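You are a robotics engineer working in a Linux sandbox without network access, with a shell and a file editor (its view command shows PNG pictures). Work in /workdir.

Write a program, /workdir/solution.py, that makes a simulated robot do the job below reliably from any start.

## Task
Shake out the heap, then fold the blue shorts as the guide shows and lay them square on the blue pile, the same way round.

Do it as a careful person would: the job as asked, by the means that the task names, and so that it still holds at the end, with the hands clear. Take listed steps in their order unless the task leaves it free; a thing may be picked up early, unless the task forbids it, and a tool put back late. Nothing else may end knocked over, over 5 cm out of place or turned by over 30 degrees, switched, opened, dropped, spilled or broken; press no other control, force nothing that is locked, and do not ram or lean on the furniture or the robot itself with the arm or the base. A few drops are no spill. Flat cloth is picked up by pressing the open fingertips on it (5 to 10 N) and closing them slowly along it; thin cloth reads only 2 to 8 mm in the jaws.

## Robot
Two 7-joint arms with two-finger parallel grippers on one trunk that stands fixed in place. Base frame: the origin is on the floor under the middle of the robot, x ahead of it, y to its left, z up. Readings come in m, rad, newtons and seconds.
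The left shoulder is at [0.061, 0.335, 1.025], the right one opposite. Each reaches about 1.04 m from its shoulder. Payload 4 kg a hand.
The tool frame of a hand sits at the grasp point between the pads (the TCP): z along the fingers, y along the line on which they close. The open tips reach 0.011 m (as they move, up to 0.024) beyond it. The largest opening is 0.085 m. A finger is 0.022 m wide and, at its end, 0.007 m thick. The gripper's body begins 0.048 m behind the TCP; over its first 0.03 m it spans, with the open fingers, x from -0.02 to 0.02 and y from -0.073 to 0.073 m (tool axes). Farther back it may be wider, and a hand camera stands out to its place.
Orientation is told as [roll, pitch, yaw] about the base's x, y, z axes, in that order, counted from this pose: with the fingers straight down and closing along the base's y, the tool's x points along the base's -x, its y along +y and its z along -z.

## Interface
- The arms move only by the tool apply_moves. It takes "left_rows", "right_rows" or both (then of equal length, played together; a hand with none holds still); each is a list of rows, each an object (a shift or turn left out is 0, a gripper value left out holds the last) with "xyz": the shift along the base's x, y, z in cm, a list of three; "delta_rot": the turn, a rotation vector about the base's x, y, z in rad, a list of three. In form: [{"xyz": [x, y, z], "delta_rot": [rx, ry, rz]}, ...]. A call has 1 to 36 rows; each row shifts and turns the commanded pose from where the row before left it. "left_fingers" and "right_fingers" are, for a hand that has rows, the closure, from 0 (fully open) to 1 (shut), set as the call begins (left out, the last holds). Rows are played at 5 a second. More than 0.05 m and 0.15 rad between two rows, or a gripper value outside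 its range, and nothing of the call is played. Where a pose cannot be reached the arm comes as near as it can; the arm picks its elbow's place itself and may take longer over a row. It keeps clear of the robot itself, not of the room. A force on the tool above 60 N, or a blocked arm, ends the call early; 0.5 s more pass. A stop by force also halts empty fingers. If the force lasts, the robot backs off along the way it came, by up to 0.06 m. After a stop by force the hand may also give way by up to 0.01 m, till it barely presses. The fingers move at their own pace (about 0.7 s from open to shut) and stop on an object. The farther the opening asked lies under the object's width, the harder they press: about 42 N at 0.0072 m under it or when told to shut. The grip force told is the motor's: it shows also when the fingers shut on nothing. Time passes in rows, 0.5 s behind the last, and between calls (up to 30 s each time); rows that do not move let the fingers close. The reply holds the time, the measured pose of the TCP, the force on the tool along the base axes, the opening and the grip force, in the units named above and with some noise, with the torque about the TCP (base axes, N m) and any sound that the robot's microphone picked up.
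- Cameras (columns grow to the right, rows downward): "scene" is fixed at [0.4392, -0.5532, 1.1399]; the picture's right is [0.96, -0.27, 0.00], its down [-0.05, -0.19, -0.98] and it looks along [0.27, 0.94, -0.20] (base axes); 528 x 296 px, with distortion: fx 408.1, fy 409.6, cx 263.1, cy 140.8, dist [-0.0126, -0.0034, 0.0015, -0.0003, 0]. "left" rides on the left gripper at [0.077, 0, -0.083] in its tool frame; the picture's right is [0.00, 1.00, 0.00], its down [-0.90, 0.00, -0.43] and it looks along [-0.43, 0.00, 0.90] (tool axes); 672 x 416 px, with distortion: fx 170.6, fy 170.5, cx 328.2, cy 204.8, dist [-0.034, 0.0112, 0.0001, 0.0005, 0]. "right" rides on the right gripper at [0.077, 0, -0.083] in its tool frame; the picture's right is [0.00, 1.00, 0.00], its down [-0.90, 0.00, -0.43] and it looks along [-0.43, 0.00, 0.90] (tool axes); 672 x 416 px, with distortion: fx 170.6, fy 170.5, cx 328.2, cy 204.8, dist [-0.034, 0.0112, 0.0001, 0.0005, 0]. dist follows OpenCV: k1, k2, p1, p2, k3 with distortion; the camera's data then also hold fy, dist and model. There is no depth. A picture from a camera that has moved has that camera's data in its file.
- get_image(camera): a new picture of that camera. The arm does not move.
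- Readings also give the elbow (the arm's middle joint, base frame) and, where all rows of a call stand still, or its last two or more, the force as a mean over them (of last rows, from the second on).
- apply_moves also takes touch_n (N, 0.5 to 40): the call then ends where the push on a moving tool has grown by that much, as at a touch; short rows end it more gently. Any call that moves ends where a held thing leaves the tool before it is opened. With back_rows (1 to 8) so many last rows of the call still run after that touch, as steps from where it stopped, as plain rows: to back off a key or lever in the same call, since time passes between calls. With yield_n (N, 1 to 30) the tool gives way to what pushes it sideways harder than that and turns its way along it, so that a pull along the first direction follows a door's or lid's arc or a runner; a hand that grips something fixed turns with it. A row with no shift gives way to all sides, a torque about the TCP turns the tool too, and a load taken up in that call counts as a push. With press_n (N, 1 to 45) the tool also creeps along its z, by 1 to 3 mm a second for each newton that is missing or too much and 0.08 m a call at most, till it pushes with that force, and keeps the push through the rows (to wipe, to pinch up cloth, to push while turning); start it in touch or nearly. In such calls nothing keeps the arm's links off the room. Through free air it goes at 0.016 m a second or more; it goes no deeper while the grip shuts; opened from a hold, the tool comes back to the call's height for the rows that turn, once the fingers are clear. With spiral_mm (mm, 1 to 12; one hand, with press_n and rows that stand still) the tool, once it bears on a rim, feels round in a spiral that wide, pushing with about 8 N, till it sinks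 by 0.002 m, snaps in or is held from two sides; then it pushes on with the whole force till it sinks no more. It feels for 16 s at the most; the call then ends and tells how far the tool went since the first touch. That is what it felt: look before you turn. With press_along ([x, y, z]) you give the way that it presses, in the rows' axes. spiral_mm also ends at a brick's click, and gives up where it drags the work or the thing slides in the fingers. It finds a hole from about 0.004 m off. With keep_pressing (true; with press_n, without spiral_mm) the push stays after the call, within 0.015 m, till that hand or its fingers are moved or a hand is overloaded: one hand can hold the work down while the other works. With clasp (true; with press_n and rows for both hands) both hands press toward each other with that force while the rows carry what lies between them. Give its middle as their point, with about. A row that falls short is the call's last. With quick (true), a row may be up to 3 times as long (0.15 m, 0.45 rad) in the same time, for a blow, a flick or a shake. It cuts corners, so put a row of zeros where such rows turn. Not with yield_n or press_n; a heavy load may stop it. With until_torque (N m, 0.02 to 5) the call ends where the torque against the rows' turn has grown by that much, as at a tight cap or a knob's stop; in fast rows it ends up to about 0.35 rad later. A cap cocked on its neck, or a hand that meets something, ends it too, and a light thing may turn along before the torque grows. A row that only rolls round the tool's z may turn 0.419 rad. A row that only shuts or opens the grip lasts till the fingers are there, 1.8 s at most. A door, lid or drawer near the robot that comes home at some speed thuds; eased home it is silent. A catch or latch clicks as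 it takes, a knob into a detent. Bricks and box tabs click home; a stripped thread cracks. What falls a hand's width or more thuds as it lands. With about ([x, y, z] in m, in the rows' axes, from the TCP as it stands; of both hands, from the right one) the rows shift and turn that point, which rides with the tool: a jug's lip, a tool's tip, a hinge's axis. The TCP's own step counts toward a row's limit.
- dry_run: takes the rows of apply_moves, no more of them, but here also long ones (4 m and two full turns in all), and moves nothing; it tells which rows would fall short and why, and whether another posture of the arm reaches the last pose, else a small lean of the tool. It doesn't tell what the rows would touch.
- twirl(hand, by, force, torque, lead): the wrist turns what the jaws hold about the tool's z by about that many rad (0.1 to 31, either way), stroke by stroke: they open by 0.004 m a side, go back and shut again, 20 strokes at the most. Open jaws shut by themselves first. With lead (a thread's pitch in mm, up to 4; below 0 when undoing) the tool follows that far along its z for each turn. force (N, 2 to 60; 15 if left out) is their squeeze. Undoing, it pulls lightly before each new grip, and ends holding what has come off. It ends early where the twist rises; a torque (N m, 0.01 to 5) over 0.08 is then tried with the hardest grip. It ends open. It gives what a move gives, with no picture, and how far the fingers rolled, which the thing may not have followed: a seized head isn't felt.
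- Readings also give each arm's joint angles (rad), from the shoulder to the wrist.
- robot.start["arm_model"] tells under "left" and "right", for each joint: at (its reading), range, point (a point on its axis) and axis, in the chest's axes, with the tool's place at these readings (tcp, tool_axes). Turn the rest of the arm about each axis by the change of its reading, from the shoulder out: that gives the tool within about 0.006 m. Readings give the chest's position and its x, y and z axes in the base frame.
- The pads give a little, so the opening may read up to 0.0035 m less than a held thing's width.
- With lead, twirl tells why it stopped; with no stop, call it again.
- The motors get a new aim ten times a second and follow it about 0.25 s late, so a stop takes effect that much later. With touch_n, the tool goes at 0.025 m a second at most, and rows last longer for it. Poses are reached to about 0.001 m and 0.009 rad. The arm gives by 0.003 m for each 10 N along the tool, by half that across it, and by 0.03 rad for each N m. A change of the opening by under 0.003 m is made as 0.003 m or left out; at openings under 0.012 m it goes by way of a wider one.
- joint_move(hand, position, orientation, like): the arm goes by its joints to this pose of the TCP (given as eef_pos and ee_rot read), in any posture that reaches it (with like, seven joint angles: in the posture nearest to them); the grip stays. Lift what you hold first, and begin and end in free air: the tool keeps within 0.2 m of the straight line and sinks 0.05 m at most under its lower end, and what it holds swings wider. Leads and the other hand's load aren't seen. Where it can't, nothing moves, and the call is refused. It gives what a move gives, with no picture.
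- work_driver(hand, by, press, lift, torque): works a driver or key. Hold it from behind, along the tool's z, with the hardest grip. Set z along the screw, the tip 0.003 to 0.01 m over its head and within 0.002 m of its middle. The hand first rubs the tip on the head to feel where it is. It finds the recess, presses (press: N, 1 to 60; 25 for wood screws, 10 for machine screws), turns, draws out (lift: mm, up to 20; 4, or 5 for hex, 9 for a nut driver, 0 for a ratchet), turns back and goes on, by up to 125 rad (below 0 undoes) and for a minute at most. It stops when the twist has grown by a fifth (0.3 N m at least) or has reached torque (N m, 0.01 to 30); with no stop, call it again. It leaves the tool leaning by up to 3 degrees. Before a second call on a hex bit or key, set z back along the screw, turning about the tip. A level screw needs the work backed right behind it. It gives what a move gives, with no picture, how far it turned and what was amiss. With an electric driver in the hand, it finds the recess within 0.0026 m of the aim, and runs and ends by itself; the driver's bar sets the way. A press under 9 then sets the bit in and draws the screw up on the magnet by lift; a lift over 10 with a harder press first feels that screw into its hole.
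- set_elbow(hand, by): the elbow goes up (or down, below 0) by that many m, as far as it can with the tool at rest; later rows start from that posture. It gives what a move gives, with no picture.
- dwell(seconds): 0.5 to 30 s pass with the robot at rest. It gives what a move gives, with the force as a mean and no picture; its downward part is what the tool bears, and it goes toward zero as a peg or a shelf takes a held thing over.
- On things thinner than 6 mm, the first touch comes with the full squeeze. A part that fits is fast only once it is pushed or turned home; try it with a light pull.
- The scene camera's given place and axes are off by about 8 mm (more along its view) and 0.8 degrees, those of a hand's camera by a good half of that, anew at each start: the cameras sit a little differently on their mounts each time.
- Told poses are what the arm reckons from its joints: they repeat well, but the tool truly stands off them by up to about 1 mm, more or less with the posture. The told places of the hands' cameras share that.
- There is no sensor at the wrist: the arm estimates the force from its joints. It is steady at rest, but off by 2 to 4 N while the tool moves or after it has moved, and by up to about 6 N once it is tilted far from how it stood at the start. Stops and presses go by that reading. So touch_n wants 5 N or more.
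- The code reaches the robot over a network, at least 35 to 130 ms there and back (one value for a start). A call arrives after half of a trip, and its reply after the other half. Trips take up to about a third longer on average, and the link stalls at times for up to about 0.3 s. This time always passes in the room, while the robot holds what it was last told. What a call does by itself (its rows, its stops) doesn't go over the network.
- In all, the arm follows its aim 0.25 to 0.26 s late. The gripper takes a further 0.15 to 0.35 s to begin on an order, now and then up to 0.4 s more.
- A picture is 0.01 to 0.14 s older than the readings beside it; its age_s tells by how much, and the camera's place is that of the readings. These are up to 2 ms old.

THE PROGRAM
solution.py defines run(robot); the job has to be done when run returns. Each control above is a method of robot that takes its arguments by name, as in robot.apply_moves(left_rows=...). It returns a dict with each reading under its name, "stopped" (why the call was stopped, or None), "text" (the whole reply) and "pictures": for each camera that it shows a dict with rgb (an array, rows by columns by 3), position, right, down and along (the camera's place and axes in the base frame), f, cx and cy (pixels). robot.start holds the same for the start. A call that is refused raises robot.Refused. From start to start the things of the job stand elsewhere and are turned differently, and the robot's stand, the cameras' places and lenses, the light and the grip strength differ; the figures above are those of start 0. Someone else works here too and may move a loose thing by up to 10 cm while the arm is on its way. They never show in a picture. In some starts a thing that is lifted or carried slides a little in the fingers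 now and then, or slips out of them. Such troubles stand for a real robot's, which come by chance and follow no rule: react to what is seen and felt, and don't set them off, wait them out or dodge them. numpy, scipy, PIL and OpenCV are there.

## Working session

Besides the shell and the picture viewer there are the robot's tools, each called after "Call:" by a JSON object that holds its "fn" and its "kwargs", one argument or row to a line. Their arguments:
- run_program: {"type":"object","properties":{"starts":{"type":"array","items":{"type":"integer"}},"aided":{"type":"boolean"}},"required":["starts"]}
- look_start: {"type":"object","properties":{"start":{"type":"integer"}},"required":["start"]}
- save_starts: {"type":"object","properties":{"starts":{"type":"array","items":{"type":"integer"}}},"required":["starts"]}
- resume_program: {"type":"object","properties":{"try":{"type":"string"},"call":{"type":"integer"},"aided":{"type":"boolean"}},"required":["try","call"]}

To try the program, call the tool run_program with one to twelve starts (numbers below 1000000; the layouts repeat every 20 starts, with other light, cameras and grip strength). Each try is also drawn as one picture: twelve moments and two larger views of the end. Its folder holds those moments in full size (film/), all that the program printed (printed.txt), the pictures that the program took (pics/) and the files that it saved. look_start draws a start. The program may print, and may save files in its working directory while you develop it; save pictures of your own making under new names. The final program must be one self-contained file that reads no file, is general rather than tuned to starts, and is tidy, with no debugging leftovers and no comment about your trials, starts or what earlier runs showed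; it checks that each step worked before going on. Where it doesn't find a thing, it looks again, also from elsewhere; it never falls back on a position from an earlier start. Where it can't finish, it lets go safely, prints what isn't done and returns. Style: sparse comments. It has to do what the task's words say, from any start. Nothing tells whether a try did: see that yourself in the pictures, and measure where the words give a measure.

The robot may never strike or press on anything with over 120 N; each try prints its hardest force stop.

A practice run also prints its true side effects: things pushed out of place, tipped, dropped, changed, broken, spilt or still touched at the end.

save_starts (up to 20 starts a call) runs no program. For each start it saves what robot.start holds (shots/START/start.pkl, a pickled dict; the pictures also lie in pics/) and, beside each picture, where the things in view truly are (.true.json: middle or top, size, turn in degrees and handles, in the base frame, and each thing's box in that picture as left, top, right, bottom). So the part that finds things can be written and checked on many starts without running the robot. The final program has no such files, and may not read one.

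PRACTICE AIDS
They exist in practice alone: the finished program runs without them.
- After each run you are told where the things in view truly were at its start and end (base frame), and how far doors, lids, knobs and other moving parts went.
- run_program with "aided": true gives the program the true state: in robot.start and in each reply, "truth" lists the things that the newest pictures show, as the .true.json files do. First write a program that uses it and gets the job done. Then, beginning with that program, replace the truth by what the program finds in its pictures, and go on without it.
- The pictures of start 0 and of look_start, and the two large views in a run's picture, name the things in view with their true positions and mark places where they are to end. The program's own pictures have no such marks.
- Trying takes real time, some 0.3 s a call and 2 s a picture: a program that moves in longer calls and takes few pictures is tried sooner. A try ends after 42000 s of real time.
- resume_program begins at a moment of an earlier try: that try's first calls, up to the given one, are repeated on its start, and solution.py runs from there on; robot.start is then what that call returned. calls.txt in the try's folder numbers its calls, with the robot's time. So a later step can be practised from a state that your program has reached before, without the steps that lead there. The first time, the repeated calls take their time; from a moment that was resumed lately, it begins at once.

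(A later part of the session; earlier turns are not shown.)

```bash
cd /workdir && cat src/c_arm.py src/e_run.py
```

```text
# ---------------------------------------------------------------- moving

DOWN = np.diag([-1.0, 1.0, -1.0])
UPPER_ARM, FOREARM, HAND, FINGERTIP = 0.421, 0.314, 0.31, 0.02
CAMERA = vec(0.077, 0, -0.083)


def shoulder(hand):
    return vec(0.06, 0.335 * SIDE[hand], 1.025)


def azimuth(hand, point):
    return heading(point[:2] - shoulder(hand)[:2])


def tipped(lean):
    """The turn that swings hanging fingers toward lean by its length."""
    return Rotation.from_rotvec([lean[1], -lean[0], 0]).as_matrix()


def tool(yaw, lean=(0, 0)):
    """Fingers down, the camera's side toward yaw, then tipped toward lean."""
    c, s = way(yaw)
    return tipped(lean) @ np.array([[c, s, 0], [s, -c, 0], [0, 0, -1]])


def tip_pose(tip, axes):
    return tip - FINGERTIP * axes[:, 2], axes


def overreach(hand, tip, axes):
    wrist = tip - (HAND + FINGERTIP) * axes[:, 2] - shoulder(hand)
    length, flat = norm(wrist), norm(wrist[:2])
    cosine = (length ** 2 + FOREARM ** 2 - UPPER_ARM ** 2) / (2 * length * FOREARM)
    pitch = np.arctan2(wrist[2], flat) - np.arccos(np.clip(cosine, -1, 1))
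    forearm = at(wrist[:2] / flat * np.cos(pitch), np.sin(pitch))
    return max(0, length - 0.705) + 0.1 * max(0, np.arccos(np.clip(forearm @ axes[:, 2], -1, 1)) - 1.8)


def carry(hand, tip, yaw=None, lean=(0, 0)):
    """The pose with the fingertips at tip, tipped outward as far as the reach needs."""
    outward = azimuth(hand, tip)
    options = [tool(outward if yaw is None else yaw, lean + extra * way(outward)) for extra in np.arange(0, 2, 0.04)]
    return tip_pose(tip, min(options, key=lambda axes: overreach(hand, tip, axes)))


def touch(hand, spot, closing, least_tilt=0.0, strictness=1.0):
    """The pose with both fingertips level on spot, closing as nearly along closing as the reach allows.

    Returns the pose, its yaw and its cost."""
    outward, best = azimuth(hand, spot), None
    for yaw in outward + np.arange(-1.6, 1.61, 0.025):
        askew = abs(wrap(2 * (yaw + np.pi / 2 - heading(closing)))) / 2
        for tilt in np.arange(least_tilt, 1.05, 0.04):
            axes = tool(yaw, tilt * way(yaw))
            short = overreach(hand, spot, axes)
            cost = strictness * askew + tilt ** 2 + 100 * short + 0.05 * abs(yaw - outward)
            if best is None or cost < best[2]:
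                best = (spot - FINGERTIP * axes[:, 2] + at(0.01 * tilt * way(yaw), 0.011 * np.sin(tilt)), axes), yaw, cost
            if not short:
                break
    return best


def station(y):
    return vec(0.54, y, 1.16), tool(0, (0.2, 0))


def raised(poses, dz, dy=0.0):
    return {hand: (p + vec(0, dy * (hand == "left"), dz), axes) for hand, (p, axes) in poses.items()}


def both(value):
    return dict.fromkeys(HANDS, value)


def shaken(poses, times, depth=0.11):
    return [dict(leg, step=0.14) for _ in range(times) for leg in (raised(poses, -depth), poses)]


class Arms:
    def __init__(self, robot):
        self.robot, self.now = robot, robot.start
        self.holding = set()
        self.camera_error = both(np.zeros(3))

    def pose(self, hand):
        axes = Rotation.from_euler("xyz", self.now[hand + "_ee_rot"]).as_matrix() @ DOWN
        return np.array(self.now[hand + "_eef_pos"], float), axes

    def tip(self, hand):
        p, axes = self.pose(hand)
        return p + FINGERTIP * axes[:, 2]

    def width(self, hand):
        return self.now[hand + "_gripper_width"]

    def has_cloth(self, hand):
        return 0.0008 < self.width(hand) < 0.035

    def picture(self, hand):
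        pic = self.robot.get_image(camera=hand)["pictures"][hand]
        return dict(pic, position=np.asarray(pic["position"]) - self.pose(hand)[1] @ self.camera_error[hand])

    def look(self, hand, z=TABLE + 0.005, shots=1):
        return View([self.picture(hand) for _ in range(shots)], z)

    def calibrate(self, hand, turn=1.1):
        """Turns the camera on the spot above the pile: what the pile seems to shift by is the camera's own error."""
        views = []
        for yaw in (turn * SIDE[hand], -turn * SIDE[hand]):
            axes = tool(yaw, 0.15 * way(yaw))
            self.follow([{hand: (vec(0.58, 0.07 * SIDE[hand], 1.18) - axes @ CAMERA, axes)}, {"rows": 3}])
            views.append(self.look(hand, PILE_TOP))
        shift = shift_between(*views)
        if shift is None or norm(shift) > 0.035:
            return False
        error = left_of(shift) / (2 * np.sin(turn * SIDE[hand]))
        self.camera_error[hand] = self.camera_error[hand] + at(error, 0) @ tool(0, (0.15, 0))
        return True

    def send(self, **args):
        try:
            self.now = self.robot.apply_moves(**args)
        except self.robot.Refused as refusal:
            raise Trouble(str(refusal))
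        lost = {hand for hand in self.holding if not self.has_cloth(hand)}
        self.holding -= lost
        if lost:
            raise Trouble("the cloth left the fingers")
        stopped = self.now["stopped"]
        if stopped and "touch_n" not in args and "left the tool" not in stopped:
            raise Trouble(stopped)
        return not stopped

    def follow(self, legs, step=0.09, gaps=None):
        """Plays legs of {hand: pose}; a leg may name its own longest step or least number of rows.

        Returns how far a hand ended from its goal."""
        legs = [leg for leg in legs if leg]
        gaps = {**dict.fromkeys(self.holding, 0.0), **(gaps or {})}
        fingers = {hand + "_fingers": 1 - gap / OPENING for hand, gap in gaps.items()}
        goals = {hand: leg[hand] for leg in legs for hand in HANDS if hand in leg}
        while legs:
            here, rows, ends = {hand: self.pose(hand) for hand in {*goals, *gaps}}, [], []
            for leg in legs:
                moves, n = {}, leg.get("rows", 1)
                for hand, (p0, axes0) in here.items():
                    p1, axes1 = here[hand] = leg.get(hand, here[hand])
                    shift, turn = moves[hand] = p1 - p0, Rotation.from_matrix(axes1 @ axes0.T).as_rotvec()
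                    n = max(n, int(np.ceil(max(norm(shift) / leg.get("step", step), norm(turn) / 0.3) - 0.02)))
                if len(rows) + n > 36:
                    break
                rows += n * [{hand: {"xyz": (100 * shift / n).tolist(), "delta_rot": (turn / n).tolist()}
                              for hand, (shift, turn) in moves.items()}]
                ends.append(len(rows))
            played = self.send(quick=True, **fingers, **{hand + "_rows": [row[hand] for row in rows] for hand in here})
            cut = re.search(r"(?:stopped in|out of reach.*?) row (\d+)", self.now["text"])
            legs = legs[played + np.searchsorted(ends, int(cut[1]) if cut else len(rows)):]
        return max((norm(self.pose(hand)[0] - p) for hand, (p, _) in goals.items()), default=0.0)

    def grip(self, gaps, rows=1, **args):
        for hand, gap in gaps.items():
            args.update({hand + "_rows": [{}] * rows, hand + "_fingers": 1 - gap / OPENING})
        self.send(**args) or self.send(**args)

    def press(self, gaps, force, rows=1):
        self.grip(gaps, rows, press_n=force, press_along=[0, 0, -1])

    def bear_on(self, poses, gaps, force, duck=False):
        """Sets the open fingertips down and presses till they sink no more; the left hand may duck under the right arm."""
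        legs = [raised(poses, 0.065, 0.15), dict(raised(poses, 0.028, 0.07), step=0.05)] if duck else [raised(poses, 0.055)]
        last = [dict(raised(poses, 0.018), step=0.04), dict(poses, step=0.018)]
        if self.follow(legs + last, gaps=gaps) > 0.012 and self.follow(last) > 0.02:
            raise Trouble("a hand did not get to the cloth")
        for _ in range(4):
            before = vec(*(self.tip(hand)[2] for hand in poses))
            self.press(gaps, force, rows=3)
            if max(before - [self.tip(hand)[2] for hand in poses]) < 0.004:
                break

    def pinch(self, poses, gaps, force=8, duck=False):
        """Presses the open fingertips on the cloth and closes them along it."""
        self.bear_on(poses, gaps, force, duck)
        self.press(dict.fromkeys(poses, 0.0), force)
        self.holding |= {hand for hand in poses if self.has_cloth(hand)}
        if not self.holding >= set(poses):
            raise Trouble("a pinch caught no cloth")

    def tauten(self, span):
        """Draws the hands apart to span, or till the cloth pulls; returns the span that leaves it just slack."""
        apart = self.tip("left") - self.tip("right")
        n = int(min(span - norm(apart), 0.14) / 0.01)
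        if n > 0:
            self.send(touch_n=5, **{h + "_rows": [{"xyz": (0.5 * SIDE[h] * unit(apart)).tolist()}] * n for h in HANDS})
        return norm(self.tip("left") - self.tip("right")) - 0.008

    def let_go(self, gaps, force=0):
        """Opens the fingers, with a force so as to spread the pinch out again; returns the legs that draw them clear."""
        self.holding -= set(gaps)
        self.press(gaps, force) if force else self.grip(gaps)
        back = {hand: (p - 0.025 * axes[:, 2], axes) for hand in gaps for p, axes in [self.pose(hand)]}
        return [dict(raised(back, 0.005), step=0.02), raised(back, 0.09)]

    def is_tangled(self, hand):
        q = self.now[hand + "_joint angles"]
        return abs(q[2]) > 1.45 or abs(q[4]) > 1.5 or abs(q[6]) > 2.0

    def untangle(self, hand, pose, elbow_out=0.0):
        """Brings an empty hand to pose in the arm's plain posture."""
        swing, out = SIDE[hand] * azimuth(hand, pose[0]), elbow_out
        posture = [-swing - 0.7 * out, 0.35 + 0.1 * out, -out, 1.2, 0.35 * out, 1.4, swing - 0.2 * out]
        try:
            self.now = self.robot.joint_move(hand=hand, position=pose[0].tolist(), like=posture,
                                             orientation=Rotation.from_matrix(pose[1] @ DOWN).as_euler("xyz").tolist())
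        except self.robot.Refused:
            twist = SIDE[hand] * self.now[hand + "_joint angles"][6]
            self.follow([{hand: (pose[0], tool(-twist / 2))}, {hand: pose}])

    def make_room(self):
        """Swings the right elbow outward, so that the left hand can work under that arm."""
        if self.now["right_joint angles"][2] > -0.9:
            self.untangle("right", self.pose("right"), 1.25)


def run(robot):
    job = Job(robot)
    step, troubles = job.begin, 0
    while step and troubles < MOST_TROUBLES and job.arms.now["clock"] < MOST_SECONDS:
        try:
            step = step()
        except Trouble as trouble:
            print("Trying again:", trouble)
            step, troubles = job.recover, troubles + 1
    if step:
        job.give_up()
    print("Not done: " + job.lack if job.lack else "The shorts lie folded on their pile.")
```

```bash
cd /workdir && cat src/d_job.py
```

```text
# ---------------------------------------------------------------- the job


class Job:
    """Each step acts, looks at what came of it and returns the step that is due next."""

    def __init__(self, robot):
        self.arms = Arms(robot)
        self.pile = self.bare_pile = self.view = self.mask = None
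        self.hangs = self.spreads = 0
        self.just_laid = False
        self.holds = cycle([(0, 0), (-0.1, -0.1), (0.1, 0.1), (-0.1, 0.1), (0.1, -0.1)])
        self.lack = "the shorts are not on the pile"

    def note(self, *a):
        pass

    def give_up(self):
        """Sets down what is held and takes the hands clear."""
        arms = self.arms
        with suppress(Trouble):
            if len(arms.holding) == 2:
                arms.let_go({"left": 0.06})
            for hand in list(arms.holding):
                arms.follow([self.lifted(), *({hand: carry(hand, vec(0.65, 0.45 * SIDE[hand], z))} for z in (1.3, TABLE + 0.06))])
                arms.follow(arms.let_go({hand: 0.06}))
        with suppress(Trouble):
            arms.follow([self.lifted(), {h: station(0.42 * SIDE[h]) for h in HANDS}], gaps=both(OPENING))

    def find_pile(self, hand):
        for near in (self.pile, None):
            pose, fit = fit_pile(self.arms.look(hand, PILE_TOP - 0.007), near)
            self.note("pile", pose, fit)
            if fit > 0.6:
                self.pile = pose
                return True
        return False

    def look(self, hand, shots=1):
        self.view = self.arms.look(hand, shots=shots)
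        self.mask = largest(self.view.blue & ~self.view.behind(self.pile) & (GRID[..., 0] < 1.0))
        return area(self.mask) > 0.012

    def stand_back(self, legs=()):
        self.arms.follow(legs)
        stations = {"left": station(self.pile[1] + 0.03), "right": station(-0.42)}
        self.arms.follow([stations, {"rows": 2}], gaps=both(OPENING))
        for hand in filter(self.arms.is_tangled, HANDS):
            self.arms.untangle(hand, stations[hand])

    def survey(self, legs=()):
        """Takes both hands up, and looks at the pile and at the table to the right of it."""
        self.stand_back(legs)
        self.find_pile("left")
        return self.look("right", shots=2)

    def spot(self, xy):
        on_pile = sample(fill(place(FOLDED, self.pile), 0.03), [xy])[0] > 0.5
        return at(xy, (PILE_TOP if on_pile else TABLE) + 0.004)

    def lane(self):
        """The middle of the free table to the right of the pile."""
        return np.clip(place(FOLDED, self.pile)[:, 1].min() - 0.28, -0.44, -0.36)

    def lifted(self):
        return {h: carry(h, self.arms.tip(h) + vec(0, 0, 0.12)) for h in HANDS if self.arms.tip(h)[2] < 0.88}

    def at_tip(self, hand, tip, inset, rise=0.0):
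        direction = inward(self.mask, tip)
        return touch(hand, self.spot(tip + inset * direction) + vec(0, 0, rise), left_of(direction))[0]

    def begin(self):
        arms = self.arms
        arms.untangle("left", station(0.45))
        arms.untangle("right", station(0.0))
        for y in (0.0, -0.25, 0.12):
            arms.follow([{"right": station(y)}])
            if self.find_pile("right"):
                break
        else:
            raise Trouble("the pile is not to be seen")
        for hand in HANDS[::-1]:
            arms.calibrate(hand) or arms.calibrate(hand, 0.9)
            arms.follow([{hand: station(0.42 * SIDE[hand])}])
        self.note("calib", arms.camera_error)
        return self.pick_up

    def recover(self):
        if self.pile is None:
            return self.begin
        if self.arms.holding:
            return self.shake_out
        if self.just_laid:
            return self.smooth
        return self.decide() if self.survey([self.lifted()]) else self.pick_up

    def pick_up(self):
        """Finds the shorts wherever they lie and takes them by an outer tip."""
        self.arms.follow([self.lifted(), {h: station(0.42 * SIDE[h]) for h in HANDS}], gaps=both(OPENING))
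        for hand in HANDS:
            if self.look(hand) and SIDE[hand] * (GRID[self.mask].mean(0)[1] - self.pile[1]) > 0:
                points = GRID[self.mask]
                spokes = points - points.mean(0)
                far = norm(points - shoulder(hand)[:2]) > 0.95
                off_table = (points[:, 0] < NEAR_EDGE + 0.02) | (points[:, 1] < RIGHT_EDGE + 0.01)
                toward = unit(shoulder(OTHER[hand])[:2] - points.mean(0))
                return partial(self.take, hand, points[np.argmax(norm(spokes) + 0.5 * spokes @ toward - far - off_table)])
        return self.take_off_pile

    def take(self, hand, tip):
        self.note("heap", hand, tip)
        self.arms.pinch({hand: self.at_tip(hand, tip, 0.028, rise=0.008)}, {hand: 0.05})
        return self.shake_out

    def take_off_pile(self):
        """Takes the cloth on the pile where it is creased, since the pile's own is smooth."""
        self.stand_back([self.lifted()])
        spot = at(most_creased(self.arms.look("left", FLAT), place(next(self.holds), self.pile)), PILE_TOP + 0.014)
        self.note("crease", local(spot[:2], self.pile))
        self.arms.pinch({"left": touch("left", spot, left_of(way(self.pile[2])))[0]}, {"left": 0.05})
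        return self.shake_out

    def trail(self, hand, length=1.0):
        """Shakes the shorts from one hand, draws them along the table and takes their far end in the other."""
        arms, free, side = self.arms, OTHER[hand], SIDE[hand]
        if free in arms.holding:
            arms.let_go({free: 0.06})
        here, y = arms.tip(hand)[:2], self.pile[1]
        over, start = vec(0.58, y + 0.33 * side), vec(0.52, y + 0.11 * side, 1.42)
        end = at(start + length * ((vec(0.72, 0.71, 0) if side > 0 else vec(0.88, -0.68, 0)) - start), 0.93 - 0.15 * (1 - length))
        hang = {hand: carry(hand, at(over, 1.5))}
        rising = [{hand: carry(hand, at(here + k * (over - here), z))} for k, z in ((0.1, 1.25), (0.5, 1.47))]
        rising[0][free] = carry(free, vec(0.62, -0.62 * side, 1.12))
        arms.follow([self.lifted(), *rising, hang, *shaken(hang, 3), {hand: carry(hand, start)}, {"rows": 2},
                     *({hand: carry(hand, start + k * (end - start)), "step": 0.07} for k in (0.5, 1))], gaps={free: OPENING})
        eye = vec(0.46, y + 0.2 * side * length, 1.04), tool(0.6 * side, 0.5 * way(0.6 * side))
        for rise in (0.0, 0.08, 0.16):
            arms.follow([{hand: carry(hand, end + vec(0, 0, rise)), free: eye}])
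            if self.look(free):
                tip = farthest(GRID[self.mask], unit(start - end)[:2])
                if not sample(self.view.behind(self.pile, 0.03), [tip])[0]:
                    break
        else:
            raise Trouble("the trailing end is not to be seen")
        self.note("trailed", tip, rise, length)
        if norm(tip - shoulder(free)[:2]) > 0.97 and length == 1.0:
            return self.trail(hand, 0.7)
        arms.pinch({free: self.at_tip(free, tip, 0.018)}, {free: 0.045})

    def shake_out(self):
        """Passes the shorts from hand to hand, each time by their lowest tip, and hangs them between the last two."""
        arms = self.arms
        self.lack = "the shorts are not on the pile"
        for hand in ("right", *HANDS) if arms.holding == {"right"} else HANDS:
            self.trail(hand)
        self.hangs = 0
        held = arms.tip("right")
        span = norm(held - arms.tip("left")) + 0.25 * (held[2] - TABLE) - 0.01
        return self.hang(span, {**self.lifted(), "right": carry("right", held + vec(-0.14, 0.06, 0.12))})

    def hang_by(self, tips):
        tips = dict(zip(HANDS, sorted(tips, key=lambda p: -p[1])))
        self.note("tips", tips)
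        self.arms.pinch({h: self.at_tip(h, tips[h], 0.028) for h in HANDS}, both(0.05))
        return self.hang(norm(self.arms.tip("left") - self.arms.tip("right")), self.lifted())

    def hang(self, span, first):
        """Shakes the shorts between both hands and draws them up over the table's edge."""
        span, middle = np.clip(span, 0.35, 0.52), self.lane()
        self.hangs, self.spreads = self.hangs + 1, 0

        def pair(x, z, lean=0.4):
            return {h: carry(h, vec(x, middle + SIDE[h] * span / 2, z), lean=(lean, 0)) for h in HANDS}

        self.arms.follow([first, pair(0.56, 1.32), {"rows": 1}])
        span = self.arms.tauten(0.585)
        self.note("span", span)
        hang = pair(0.56, 1.32)
        self.arms.follow([*shaken(hang, 3), pair(0.35, 1.25, 0.1), {"rows": 2}, pair(0.35, 0.99, 0.1)])
        self.arms.follow([pair(0.64, 0.96), pair(0.86, 0.775)], step=0.06)
        return self.decide() if self.survey(self.arms.let_go(both(0.04))) else self.pick_up

    def decide(self):
        """Tells from the look of the shorts what they need next."""
        self.note("survey", area(self.mask))
        points = GRID[self.mask]
        waist, corners, clear = find_waist(self.view, self.mask)
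        ends = local(corners, waist)
        if clear > 0.6 and np.ptp(ends[:, 1]) > 0.335 and np.ptp([0, *ends[:, 0]]) < 0.04:
            inner, outer = find_hems(self.mask, waist)
            self.note("waist", waist, clear, ends, True, None if inner is None else local(inner, waist), local(outer, waist))
            if self.spreads and self.lies_flat(waist, inner, outer):
                return partial(self.fold_legs, waist, inner)
        else:
            corners = find_band(self.view, self.mask)
            self.note("band", corners, clear)
        if corners is not None and self.spreads < 2 + (clear < 0.6):
            return partial(self.spread, corners)
        if self.spreads or np.mean(points[:, 0] < NEAR_EDGE + 0.012) > 0.012:
            tips = [farthest(points, way(0.8 * side)) for side in (1, -1)]
        else:
            nearest = points[points[:, 0] < points[:, 0].min() + 0.06, 1].mean()
            side = 1 if 2 * nearest > points[:, 1].min() + points[:, 1].max() else -1
            tips = [farthest(points[points[:, 0] > NEAR_EDGE], vec(-1, 0.5 * side)), farthest(points, way(-1.0 * side))]
        self.note("nowaist", clear)
        if self.hangs >= 3 or area(self.mask) < 0.11 or norm(tips[0] - tips[1]) < 0.4:
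            return self.pick_up
        return partial(self.hang_by, tips)

    def lies_flat(self, waist, inner, outer):
        if inner is None or norm(inner[0] - inner[1]) > 0.13:
            return False
        along, aside = local([*inner, *outer], waist).T
        return along[:2].min() > 0.405 and along[2:].min() > 0.415 and np.abs(aside[2:] - aside[:2]).min() > 0.185

    def spread(self, corners):
        """Takes the waistband by its ends, shakes the shorts and lays them out with the legs pointing away."""
        arms = self.arms
        self.spreads += 1
        across = unit(corners[0] - corners[1])
        along = -left_of(across)
        spots = {h: corner + 0.022 * along - SIDE[h] * 0.018 * across for h, corner in zip(HANDS, corners)}
        arms.pinch({h: touch(h, self.spot(spots[h]), along)[0] for h in HANDS}, both(0.045), force=9)
        span = min(norm(spots["left"] - spots["right"]) + 0.003, 0.335)
        # As far to the left as the pile leaves room for the left hand, whose arm has to reach across.
        foot = outline(fill(place(FOLDED, self.pile)))
        middle = min([-0.335, *foot[foot[:, 0] < 0.535, 1] - 0.2])

        def pair(x, z, lean=0.5, **leg):
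            return {**{h: carry(h, vec(x, middle + SIDE[h] * span / 2, z), -np.pi / 2, (lean, 0)) for h in HANDS}, **leg}

        hang = pair(0.6, 1.36)
        arms.follow([raised({h: arms.pose(h) for h in HANDS}, 0.06), pair(0.6, 1.1), hang, *shaken(hang, 2), pair(0.6, 1.3, rows=3),
                     pair(0.875, 1.25, rows=3), pair(0.875, 1.14, step=0.14), pair(0.68, 0.94, step=0.05),
                     pair(0.49, TABLE + 0.012, lean=0.0, step=0.04)])
        return self.decide() if self.survey(arms.let_go(both(0.045), force=4)) else self.pick_up

    def close_legs(self, hems, axis):
        """Draws the legs together with the open fingers, from where these span the gap; returns the gap left at the hems."""
        arms, view, across = self.arms, self.view, left_of(axis)

        def over(spot):
            return {"right": touch("right", self.spot(spot), across, 0.4, 3)[0]}

        for tries_left in range(3, -1, -1):
            gaps = [gap_at(view, hems - back * axis, across) for back in np.arange(0.026, 0.13, 0.01)]
            self.note("gap", gaps[0], [g[1] for g in gaps])
            if gaps[0][1] < 0.016 or not tries_left:
                return gaps[0]
            spot, width = min(gaps, key=lambda gap: max(gap[1], 0.047))
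            arms.bear_on(over(spot), {"right": OPENING}, 9)
            arms.press({"right": OPENING - min(width, 0.05)}, 9)
            arms.follow([dict(raised(over(spot), 0.03), step=0.03), raised(over(hems - 0.13 * axis), 0.05), {"rows": 2}])
            view = arms.look("right")
            self.note("closed")

    def fold_legs(self, waist, inner):
        """Lifts the shorts by their centre line, so that leg hangs on leg, and lays them down beside the pile."""
        arms = self.arms
        axis = unit(inner.mean(0) - waist[:2])
        arms.make_room()
        hems, apart = self.close_legs(inner.mean(0), axis)
        spots = {"left": waist[:2] + 0.024 * axis, "right": hems}
        gaps = {"left": 0.04, "right": min(apart + 0.056, OPENING)}
        grips = {h: touch(h, self.spot(spots[h]), left_of(axis), tilt, 3) for h, tilt in zip(HANDS, (0.8, 0.55))}
        self.note("fold1", spots, gaps, heading(axis), [g[1:] for g in grips.values()])
        arms.pinch({h: g[0] for h, g in grips.items()}, gaps, force=9, duck=True)
        if min(map(arms.width, HANDS)) < 0.003:
            return self.decide() if self.survey(arms.let_go(gaps, force=4)) else self.pick_up
        span = norm(spots["left"] - spots["right"]) + 0.004
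        begin, finish = heading(-axis) % (2 * np.pi), 1.0

        def line(tip, angle, hem_z, leans=(0.7, 0.55), **leg):
            hem = at(tip[:2] - np.sqrt(span ** 2 - (hem_z - tip[2]) ** 2) * way(angle), hem_z)
            done = np.clip((begin - angle) / (begin - finish), 0, 1)
            for h, p, lean in zip(HANDS, (tip, hem), leans):
                yaw = grips[h][1]
                leg[h] = carry(h, p, yaw + done * (finish - np.pi - yaw), lean * way(yaw + done * (finish - np.pi / 2 - yaw)))
            return leg

        end = vec(0.595, min(place(FOLDED, self.pile)[:, 1].min() - 0.055, -0.15))
        travel = min(1.02 - norm(end - shoulder("left")[:2]), 0.3)

        def landing(k, step=0.045, rise=0.0):
            tip = at(end + k * travel * way(finish - np.pi / 2), TABLE + 0.02 + 0.165 * k + 1.5 * rise)
            return line(tip, finish + 0.24 * k, TABLE + 0.018 + 0.262 * k + rise, (0.6, 0.3), step=step)

        hang = line(vec(0.64, -0.16, 1.12), 1.95, 1.12)
        arms.follow([line(at(spots["left"] + vec(0, 0.06), 0.80), begin - 0.14, 0.87, step=0.05),
                     line(vec(0.52, -0.21, 0.99), 2.7, 1.08), hang, *shaken(hang, 2, 0.06)])
        self.note("hang1")
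        if arms.width("right") < 0.0027:
            raise Trouble("a leg dropped out of the fingers")
        arms.follow([landing(0.93, 0.07, 0.07), landing(1, 0.04), {"rows": 1}, *map(landing, (0.5, 0))])
        held = vec(*place([0.024, gaps["left"] / 2 - 0.005], vec(*arms.tip("left")[:2], finish)), finish + np.pi)
        return partial(self.fold_onto_pile, held) if self.survey(arms.let_go(both(0.03))) else self.pick_up

    def fold_onto_pile(self, held, inset=0.05):
        """Lifts the halved shorts by the line of the second fold and lays them on the pile, waistband on top."""
        arms = self.arms
        off_table = (GRID[..., 0] < NEAR_EDGE - 0.02) | (GRID[..., 1] < RIGHT_EDGE - 0.03)
        found = find_fold(self.view, held, self.view.behind(self.pile, 0.005) | off_table)
        self.note("fold2", held, found)
        if found is None:
            return self.pick_up
        held, ends = found
        self.bare_pile, _ = judge(arms.look("left", PILE_TOP + 0.006), self.pile)
        across = unit(ends[0] - ends[1])
        spots = {"left": ends[0] - 0.03 * across, "right": ends[1] + inset * across}
        left = norm(ends[0] - ends[1]) / 2 - 0.015
        lying = vec(*(spots["left"] - left * across), heading(-left_of(across)))
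        arms.make_room()
        arms.pinch({h: touch(h, self.spot(spots[h]), way(lying[2]), 0.0, 3)[0] for h in HANDS}, both(OPENING), force=10)
        if min(map(arms.width, HANDS)) < 0.0055:
            found = self.survey(arms.let_go(both(OPENING), force=4))
            return partial(self.fold_onto_pile, held, 0.07) if found and inset < 0.07 else self.pick_up
        span = norm(spots["left"] - spots["right"]) + 0.006
        pair = partial(self.on_fold, (left, left - span))
        hang = pair(vec(0.66, -0.22, min(lying[2], 0.8)), 0.0, 1.08, 0.0)
        arms.follow([pair(lying, 0.02, 0.82, 0.0, step=0.04), pair(lying, 0.08, 0.97, 0.0), hang, *shaken(hang, 1, 0.05),
                     pair(self.pile, 0.1, 1.08, 0.3)], step=0.07)
        self.note("hang2", span, [arms.width(h) * 1000 for h in HANDS])
        if min(map(arms.width, HANDS)) < 0.0048:
            raise Trouble("a leg dropped out of the fingers")
        return self.lay(pair)

    def on_fold(self, holds, pose, x, z, roll, **leg):
        """A leg for both hands on a line across pose, at x and at the height z."""
        yaw = pose[2] - np.pi / 2
        # The wrists stay before the middle of the trunk, where the elbows need to bend least.
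        aslant = roll * np.clip(-3 * place([-0.4, 0], pose)[1], -0.2, 0.2)
        axes = tipped(roll * way(pose[2])) @ tool(yaw, aslant * way(yaw))
        for h, y in zip(HANDS, holds):
            tip = at(place([x, y], pose), z)
            leg[h] = carry(h, tip, yaw, roll * way(pose[2])) if overreach(h, tip, axes) else tip_pose(tip, axes)
        return leg

    def lay(self, pair):
        """Draws the hanging shorts over the pile from its waistband to its fold."""
        arms = self.arms
        x0, x1, z0, z1 = BAND_X + 0.04, FOLD_X + 0.029, PILE_TOP + 0.235, PILE_TOP + 0.018
        over = partial(pair, vec(*place([0, -0.0035], self.pile), self.pile[2] - 0.025))
        arms.follow([over(x0, z0 + 0.03, 0.3), {"rows": 2},
                     *(over(x0 + k * (x1 - x0), z0 + k * (z1 - z0), 0.3 + 0.72 * k) for k in (0, 0.5, 1))], step=0.035)
        self.note("laid2")
        arms.let_go(both(0.028))
        self.just_laid, self.lack = True, "the shorts lie on the pile, but not neatly"
        arms.follow([over(x1 - 0.042, z1 + 0.006, 0.94, step=0.02), over(x1 - 0.03, z1 + 0.1, 0.6), over(x1 + 0.05, z1 + 0.16, 0.1)])
        return self.smooth

    def inspect(self):
        self.stand_back([self.lifted()])
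        out, band = judge(self.arms.look("left", PILE_TOP + 0.006, shots=2), self.pile)
        # Where the pile's own right edge is what shows, the hems end somewhere short of it.
        if out[RIGHT] < self.bare_pile[RIGHT] + 0.002:
            out[RIGHT] -= 0.006
        self.note("placed", out, band)
        return out, band > 0.4

    def hover(self):
        return {h: carry(h, at(place([-0.05, 0.17 * SIDE[h]], self.pile), 0.92)) for h in HANDS}

    def pat(self, spots, stroke=0.0):
        """Sets the shut fingers down at each (x, left y, right y) of the pile; the right ones may stroke outward."""
        def down(x, *ys):
            return {h: carry(h, at(place([x, y], self.pile), PILE_TOP + 0.008), None, 0.35 * way(-1.2 * SIDE[h]))
                    for h, y in zip(HANDS, ys)}

        legs = []
        for x, left, right in spots:
            first, last = down(x, left, right), down(x, left, right - stroke)
            legs += [raised(first, 0.05), dict(first, step=0.018), {"rows": 1}, dict(last, step=0.007) if stroke else {},
                     {"rows": 1}, dict(raised(last, 0.05), step=0.03)]
        self.arms.follow([self.hover(), {"rows": 8}], gaps=both(0.0))
        self.arms.follow([*legs, self.hover()])

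    def top_height(self):
        """The height of the highest cloth on the pile, seen from both sides with the cameras level with it."""
        arms, poses = self.arms, {}
        for hand in HANDS:
            gaze = -1.15 * SIDE[hand]
            axes = tool(gaze + np.pi, 1.15 * way(gaze))
            poses[hand] = at(self.pile[:2] - 0.38 * way(gaze), FLAT + 0.002) - axes @ CAMERA, axes
            arms.untangle(hand, raised(poses, 0.12)[hand])
        arms.follow([dict(poses, step=0.06), {"rows": 2}], gaps=both(OPENING))
        heights = [skyline(arms.picture(hand), self.pile).max() for hand in HANDS]
        self.note("side", heights)
        arms.follow([raised(poses, 0.12)])
        for hand, pose in self.hover().items():
            arms.untangle(hand, pose)
        return min(np.mean(heights), min(heights) + 0.002)

    def smooth(self):
        """Strokes the hems out and pats the shorts flat; takes them up again unless they then lie as they should."""
        out, band_shows = self.inspect()
        for y in (-0.09, -0.1, -0.108):
            if band_shows and out.max() < 0.022 and max(out[RIGHT], out[LEFT] + out[RIGHT]) < -0.002:
                self.pat([(x, 0.115, y) for x in (0.0, 0.04)], stroke=min(0.003 - out[RIGHT], 0.02))
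                out, band_shows = self.inspect()
        if band_shows and out.max() < 0.022:
            for _ in range(2):
                self.pat(PATS)
                flat = self.top_height() < FLAT
                if flat:
                    break
            out, band_shows = self.inspect()
            if flat and band_shows and out.max() < 0.015 and out[LEFT] + out[RIGHT] > -0.01:
                self.lack = None
        self.just_laid = False
        return self.pick_up if self.lack and self.arms.now["clock"] < MOST_SECONDS - 600 else None
```

```bash
cd /workdir && ls dev runs | head -150 && cat dev/env.py dev/relog.py dev/ev2.py dev/final.py dev/mkx.sh
```

```text
dev:
band.py
bare.py
base.py
e1.py
e2.py
e3.py
e4.py
e5.py
e6.py
env.py
ev.py
ev2.py
f1.py
f2.py
ff.py
fin.py
final.py
half.py
kin.py
lg.py
lib.py
mk.sh
mkx.sh
mock.py
multi.py
orth.py
pl.py
pv.py
relog.py
sheet.py
sk.py
sk2.py
sv.py
t_band.py
t_el.py
t_ik.py
t_pile.py
t_see.py
t_w.py
tv.py
viz.py

runs:
003_start0
004_start0
005_start0
005_start1
005_start2
006_start2
007_start2
008_start0
008_start1
008_start13
008_start14
008_start19
008_start2
008_start3
008_start4
008_start5
008_start6
008_start8
008_start9
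009_start0
009_start16
009_start2
010_start0
010_start1
010_start16
010_start2
011_start0
011_start1
011_start10
011_start11
011_start2
011_start3
011_start4
011_start5
011_start6
011_start7
011_start8
011_start9
012_start2
013_start2
014_start2
015_start2
016_start2
017_start0
017_start16
017_start17
017_start19
017_start2
017_start3
018_start0
018_start16
018_start17
018_start19
018_start2
018_start3
019_start0
019_start1
019_start16
019_start17
019_start2
019_start3
019_start4
019_start5
019_start6
019_start7
019_start8
019_start9
020_start0
020_start1
020_start10
020_start16
020_start19
020_start2
020_start3
020_start6
020_start7
020_start9
021_start0
021_start17
021_start19
021_start3
022_start0
022_start1
022_start2
022_start3
022_start4
022_start5
022_start6
022_start7
023_start0
023_start1
023_start2
023_start3
024_start0
024_start1
024_start10
024_start19
024_start2
024_start3
024_start4
024_start5
025_start0
025_start1
025_start10
025_start19
025_start2
import sys,re,ast,glob,numpy as np,cv2
sys.path.insert(0,'dev'); import viz,tv
exec(open('src/a_base.py').read()+open('src/b_see.py').read()+open('src/c_arm.py').read()+open('src/d_job.py').read(),globals())
def L(run,k):
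    p=viz.load(run,tv.pics(run)[k])
    for q in ("position","right","down","along"): p[q]=np.array(p[q])
    return p
def lines(run): return open(run+'/log.txt').read().split('\n')
def vals(l): 
    s=re.sub(r"^#\d+ t=\d+ +\w+ (p-?\d+ )?","",l)
    return ast.literal_eval("["+re.sub(r"(?<=[\]\w}]) (?=[\[\w{-])",", ",s)+"]")
def cam_err(run):
    for l in lines(run):
        if ' calib ' in l: return {k:np.array(v) for k,v in vals(l)[0].items()}
    return both(np.zeros(3))
def station_view(run,k,hand,z=TABLE+0.005,shots=2):
    return View([dict(p,position=p['position']-station(0)[1]@cam_err(run)[hand]) for p in (L(run,i) for i in range(k-shots+1,k+1))],z)
def pile_at(run,k):
    best=None
    for l in lines(run):
        m=re.match(r"#\d+ t=\d+ pile p(-?\d+) ",l)
        if m and int(m[1])<=k and vals(l)[1]>0.6: best=np.array(vals(l)[0])
    return best
_pile_at,_cam_err=pile_at,cam_err
def _src(run):
    m=re.search(r'start(\d+)',run); return 'runs/030_start'+m[1]
def pile_at(run,k):
    p=_pile_at(run,k); return p if p is not None else _pile_at(_src(run),30)
def cam_err(run):
    return _cam_err(run if any(' calib ' in l for l in lines(run)) else _src(run))
"""re.py RUN [starts]: rebuild a log.txt of a clean run from its pictures"""
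import sys,json; exec(open('dev/env.py').read())
def axes_of(p):
    x=np.cross(p['right'],p['along']*0.9-0.43*p['down']); x=unit(x); return np.column_stack([x,p['right'],np.cross(x,p['right'])])
def sh(a): return np.round(a,3).tolist()
for r in tv.runs(sys.argv[1]):
    if len(sys.argv)>2 and r.split('start')[1] not in sys.argv[2].split(','): continue
    names=tv.pics(r); calls=[(int(l.split()[0]),float(l.split()[1])) for l in open(r+'/calls.txt') if 'get_image' in l]
    pos=[np.array(json.load(open(f'{r}/pics/{n}.json'))['position']) if 'position' in json.load(open(f'{r}/pics/{n}.json')) else L(r,i)['position'] for i,n in enumerate(names)]
    hand=[n.split('_')[1] for n in names]; err=both(np.zeros(3)); out=[]; pile=None; brief=[]
    def P(k): p=L(r,k); p['position']=p['position']-axes_of(p)@err[hand[k]]; return p
    def say(k,tag,*a): out.append("#%d t=%.0f %s p%d "%(*calls[min(k,len(calls)-1)],tag,k)+" ".join(map(str,a)))
    k=0; last=None
    while k<len(names):
        twin=k+1<len(names) and hand[k+1]==hand[k] and calls[k+1][0]==calls[k][0]+1
        if k==0: pile=fit_pile(View([P(0)],PILE_TOP-0.007))[0]; say(0,'pile',sh(pile),1.0)
        elif k<10 and norm(pos[k]-vec(0.58,0.07*SIDE[hand[k]],1.18))<0.03:
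            s=shift_between(View([P(k)],PILE_TOP),View([P(k+1)],PILE_TOP)); turn=abs(heading(axes_of(L(r,k))[:,0]))
            if s is not None and norm(s)<0.035: err[hand[k]]=at(left_of(s)/(2*np.sin(turn*SIDE[hand[k]])),0)@tool(0,(0.15,0))
            k+=1
        elif pos[k][2]<0.83:
            h=[skyline(P(j),pile).max() for j in (k,k+1)]; k+=1; say(k,'side',sh(h)); brief.append('z%d/%d'%(round(h[0]*1000),round(h[1]*1000)))
        elif hand[k]=='left' and abs(pos[k][1]-pile[1]-0.03)<0.03 and pos[k][2]>1.2:
            if twin:
                o,b=judge(View([P(k),P(k+1)],PILE_TOP+0.006),pile); k+=1; say(k+1,'placed',sh(o),round(b,2)); brief.append(str(np.round(o*1000).astype(int).tolist()).replace(' ','')+('' if b>0.4 else 'NOBAND'))
            elif last==k-1 and calls[k][0]-calls[k-1][0]==1:
                o,b=judge(View([P(k)],PILE_TOP+0.006),pile); say(k-1,'fold2'); brief.append('\n   FOLD2@%d bare%d'%(calls[k][1],round(o[3]*1000)))
            else:
                p,f=fit_pile(View([P(k)],PILE_TOP-0.007),pile); say(k,'pile',sh(p),round(f,2))
                if f>0.6: pile=p
        elif hand[k]=='right' and twin:
            v=View([P(k),P(k+1)],TABLE+0.005); k+=1; last=k; m=largest(v.blue&~v.behind(pile)&(GRID[...,0]<1.0)); say(k,'survey',round(area(m),3)); brief.append('@%d(%d)'%(calls[k][1],area(m)*1000))
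        elif hand[k]=='right' and pos[k][2]<1.05: say(k,'closed'); brief.append('c')
        elif pos[k][2]<1.2: say(k,'trailed'); brief.append('t')
        k+=1
    out.insert(1,"#14 t=35 calib p4 "+str({h:sh(e) for h,e in err.items()}))
    open(r+'/log.txt','w').write("\n".join(out)+"\n"); print(r[5:],*brief)
"""ev2.py RUN starts [first|last] [cols]: per attempt, halved view + packet view"""
import sys; exec(open('dev/env.py').read())
ims=[]; res=0.0016; mode=sys.argv[3] if len(sys.argv)>3 else 'last'
def draw(r,n,hand,pose,xs,ys,z,shape,txt):
    p=L(r,n); p['position']=p['position']-station(0)[1]@cam_err(r)[hand]
    X,Y=np.meshgrid(xs[0]-np.arange(int(xs[1]/res))*res,ys[0]-np.arange(int(ys[1]/res))*res,indexing='ij')
    u,v=viz.project(p,np.dstack([place(np.dstack([X,Y]),pose),np.full(X.shape,z)]))
    im=cv2.remap(p['rgb'][:,:,::-1].copy(),u.astype(np.float32),v.astype(np.float32),cv2.INTER_CUBIC)
    m=np.median(im[80:150,80:150].mean(2)); im=np.clip((im.astype(float)/m-1)*230+130,0,255).astype(np.uint8)
    cv2.polylines(im,[np.round(np.column_stack([ys[0]-shape[:,1],xs[0]-shape[:,0]])/res).astype(np.int32)],True,(0,0,255),1)
    cv2.putText(im,txt,(5,15),0,0.5,(0,0,255),2); return im
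for r in tv.runs(sys.argv[1]):
    s=r.split('start')[1]
    if sys.argv[2]!='*' and s not in sys.argv[2].split(','): continue
    T=tv.tags(r); F=[i for i,t in enumerate(T) if t[0]=='fold2']+[len(T)]
    for a,b in zip(F,F[1:]):
        PL=[t for t in T[a:b] if t[0]=='placed']
        if not PL or (mode=='final' and b!=len(T)): continue
        k=T[a][1]; pile=pile_at(r,k); v=station_view(r,k,'right')
        held=vec(0.594,min(place(FOLDED,pile)[:,1].min()-0.055,-0.15)+0.027,4.142)
        pose=refine(v,HALVED,held,v.behind(pile,0.005)|(GRID[...,0]<NEAR_EDGE-0.02)|(GRID[...,1]<RIGHT_EDGE-0.03))[0]
        t=PL[0 if mode=='first' else -1]
        A=draw(r,k,'right',vec(*pose[:2],pose[2]+np.pi/2),(0.33,0.37),(0.03,0.54),0.74,np.column_stack([HALVED[:,1],-HALVED[:,0]]),f"s{s} t{T[a][2]}")
        B=draw(r,t[1]-1,'left',pile,(0.19,0.37),(0.2,0.4),0.775,FOLDED,f"s{s}")
        ims.append(B if mode=='final' else np.hstack([A,B]))
c=min(int(sys.argv[4]) if len(sys.argv)>4 else 3,len(ims))
while len(ims)%c: ims.append(ims[0]*0)
cv2.imwrite('v/b.png',np.vstack([np.hstack(ims[i:i+c]) for i in range(0,len(ims),c)]))
import re
s="".join(open(f"src/{n}.py").read() for n in ("a_base","b_see","c_arm","d_job","e_run"))
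s=s.replace("    def note(self, *a):\n        pass\n\n","")
s=re.sub(r"(?m)^ +self\.note\(.*\n","",s)
assert "note" not in s
compile(s,"solution.py","exec"); open("solution.py","w").write(s); print(len(s.split("\n")),"lines")
cat src/a_base.py src/b_see.py src/c_arm.py src/d_job.py src/y_dbg.py src/$1.py > solution.py
python3 -c "compile(open('solution.py').read(),'s','exec')"
```

```bash
cd /workdir && cat src/y_dbg.py src/z_exp.py src/z_res.py dev/f2.py dev/pl.py; ls runs/050* | head -40
```

```text
# ================================================================ practice wrapper
import time, traceback
T0 = time.time()


class Stop(Exception):
    pass


def short(a):
    if isinstance(a, dict):
        return {k: short(v) for k, v in a.items()}
    if isinstance(a, np.ndarray):
        return np.round(a, 3).tolist()
    if isinstance(a, (list, tuple)):
        return [short(x) for x in a]
    return round(float(a), 3) if isinstance(a, (float, np.floating)) else a


class Spy:
    def __init__(s, robot, cap):
        s.robot, s.start, s.Refused, s.n, s.cap, s.r, s.truth = robot, robot.start, robot.Refused, 0, cap, robot.start, None
        s.lines, s.brief, s.pics = [], [], 0

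    def say(s, *a, brief=False):
        line = "#%d t=%.0f " % (s.n, s.r["clock"]) + " ".join(str(short(x)) for x in a)
        s.lines.append(line)
        if brief:
            s.brief.append(line[:150])
        open("log.txt", "w").write("\n".join(s.lines) + "\n")

    def __getattr__(s, name):
        def call(**kw):
            if s.r["clock"] > s.cap and name != "get_image":
                raise Stop()
            s.n += 1
            r = getattr(s.robot, name)(**kw)
            s.truth = r.get("truth") or s.truth
            if name == "get_image":
                s.pics += 1
            else:
                s.r = r
                extra = [l[:260] for l in r["text"].split("\n") if not l.startswith(("left_", "right_", "chest", "clock", "left joints", "right joints", "stops so far"))]
                s.say("  .", name[:5], [(r[h + "_eef_pos"], round(r[h + "_gripper_width"] * 1e3, 1), np.array(r[h + "_force"]).round(), np.array(r[h + "_joint angles"]).round(1)) for h in HANDS], extra or "")
            return r
        return call


def note(self, tag, *a):
    spy = self.arms.robot
    if tag in ("hang1", "hang2", "laid2", "placed", "pat"):
        spy.get_image(camera="scene")
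    t = [t for t in spy.truth or [] if t["name"] == "blue shorts"]
    spy.say(tag, 'p%d' % (spy.pics - 1), *a)
    if tag == "pile":
        spy.say("    true", [(t["centre"], t["yaw"]) for t in spy.truth or [] if t["name"].startswith("folded")])
    elif t:
        spy.say("    true", t[0]["own_corners"], t[0]["neck"], t[0]["lies_open"], t[0]["top_z"])
        if tag == "placed":
            spy.say("    ext", t[0]["corners"], t[0]["centre"])
    if tag in ("survey", "placed"):
        spy.brief.append("@%.0f" % spy.r["clock"] + ("(%.2f)" % t[0]["lies_open"] if t and tag == "survey" else ""))


Job.note = note


CAP = 600


def run(robot):
    spy = Spy(robot, CAP)
    job = Job(spy)
    step = job.begin
    try:
        while step:
            name = getattr(step, "func", step).__name__
            spy.say("STEP", name)
            spy.brief.append(name)
            try:
                step = step()
            except Trouble as trouble:
                spy.say("TROUBLE", str(trouble)[:70], brief=True)
                step = job.recover
    except Stop:
        pass
    except Exception:
        spy.brief.append(traceback.format_exc()[-700:])
    print(" ".join(spy.brief).replace("begin pick_up take ", ""), "| LACK" if job.lack else "| OK", "real", int(time.time() - T0))


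CASES = {72: ([0.664, 0.051, -0.152], [0.01, -0.002, 0.002], [0.005, -0.001, 0.001], 1),
         287: ([0.664, -0.026, 0.073], [0.002, 0.004, 0.0], [0.003, 0.001, 0.0], 0)}


def run(robot):
    spy = Spy(robot, 9000)
    job = Job(spy)
    arms = job.arms
    key = min(CASES, key=lambda t: abs(t - robot.start["clock"]))
    job.pile, cl, cr, kind = map(np.array, CASES[key])
    arms.camera_error = {"left": cl, "right": cr}
    job.note("calib", arms.camera_error)
    job.note("pile", job.pile, 1.0)
    try:
        job.bare_pile = vec(-0.01, -0.009, -0.007, -0.012)
        print(job.smooth(), job.lack)
    except Exception:
        print(traceback.format_exc()[-700:])
    print("real", int(time.time() - T0))
import sys; exec(open('dev/env.py').read())
for R in sys.argv[1].split(','):
  for r in tv.runs(R):
    ls=lines(r); on=False
    for i,l in enumerate(ls):
        if re.match(r"#\d+ t=\d+ fold2 p",l):
            v=vals(l)
            if v[1] is None: continue
            pose=np.array(v[1][0]); m=re.search(r"true (\[\[.*?\]\])",ls[i+1]); on=True
            t=np.array(ast.literal_eval(m[1])); lo=np.argsort(t[:2,2]); c=np.round(local(t[:,:2],pose)*1000).astype(int)
            out=[l.split()[0],'H',c[:2].tolist(),'w%d'%(1000*norm(np.array(v[1][1][0])-v[1][1][1]))]; continue
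        if on:
            m=re.match(r"#(\d+) t=(\d+)   \. (\w+) (\[\[.*?\]\]\]) ?(.*)",l)
            if m:
                d=ast.literal_eval(m[4])
                if d[0][1]<25: out.append('[%.1f|%.1f z%d]'%(d[0][1],d[1][1],1000*d[1][0][2]-700))
            if re.match(r"#\d+ t=\d+ hang2 p",l):
                t=np.array(ast.literal_eval(re.search(r"true (\[\[.*?\]\])",ls[i+1])[1])); out.append('DROP' if t[:2,2].min()<0.83 else 'ok')
            if ' laid2 ' in l or ' STEP ' in l: on=False; print(r[5:].replace('_start',':').ljust(7),*out)
import sys; exec(open('dev/env.py').read())
R=sys.argv[1]
for r in tv.runs(R):
    ls=lines(r); o=[]
    tp=[l for l in ls if 'true [[[' in l]
    pose=None
    if tp: c,yaw=ast.literal_eval(tp[0].split('true ')[1])[0]; pose=vec(c[0],c[1],np.radians(yaw+90))
    for i,l in enumerate(ls):
        m=re.match(r"#\d+ t=(\d+) (laid2|placed|pat|side) p",l)
        if m:
            z=ls[i+1].split()[-1] if 'true' in ls[i+1] else '?'
            if m[2]=='placed':
                v=vals(l); o.append(f"\n    t{m[1]} out {np.round(np.array(v[0][::len(v[0])//4])*1000).astype(int).tolist()} b{v[1]:.2f} z{z}")
                if pose is not None and z!='?':
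                    t=ast.literal_eval('['+re.sub(r"\] \[","], [",re.search(r"true (\[\[.*\])",ls[i+1])[1])+']')
                    o.append(str(np.round(local(np.array(t[0]+[t[1]])[:,:2],pose)*1000).astype(int).tolist()).replace(' ',''))
            elif m[2]=='side': o.append(f"{z}({vals(l)[0][0]:.3f},{vals(l)[0][1]:.3f})")
    print(r.split('start')[1],' '.join(o))
runs/050_start41:
calls.txt
film
film.png
log.txt
pics
printed.txt
solution.py

runs/050_start45:
calls.txt
film
film.png
log.txt
pics
printed.txt
solution.py

runs/050_start46:
calls.txt
film
film.png
log.txt
pics
printed.txt
solution.py

runs/050_start48:
calls.txt
film
film.png
log.txt
pics
printed.txt
solution.py

runs/050_start50:
calls.txt
film
film.png
```

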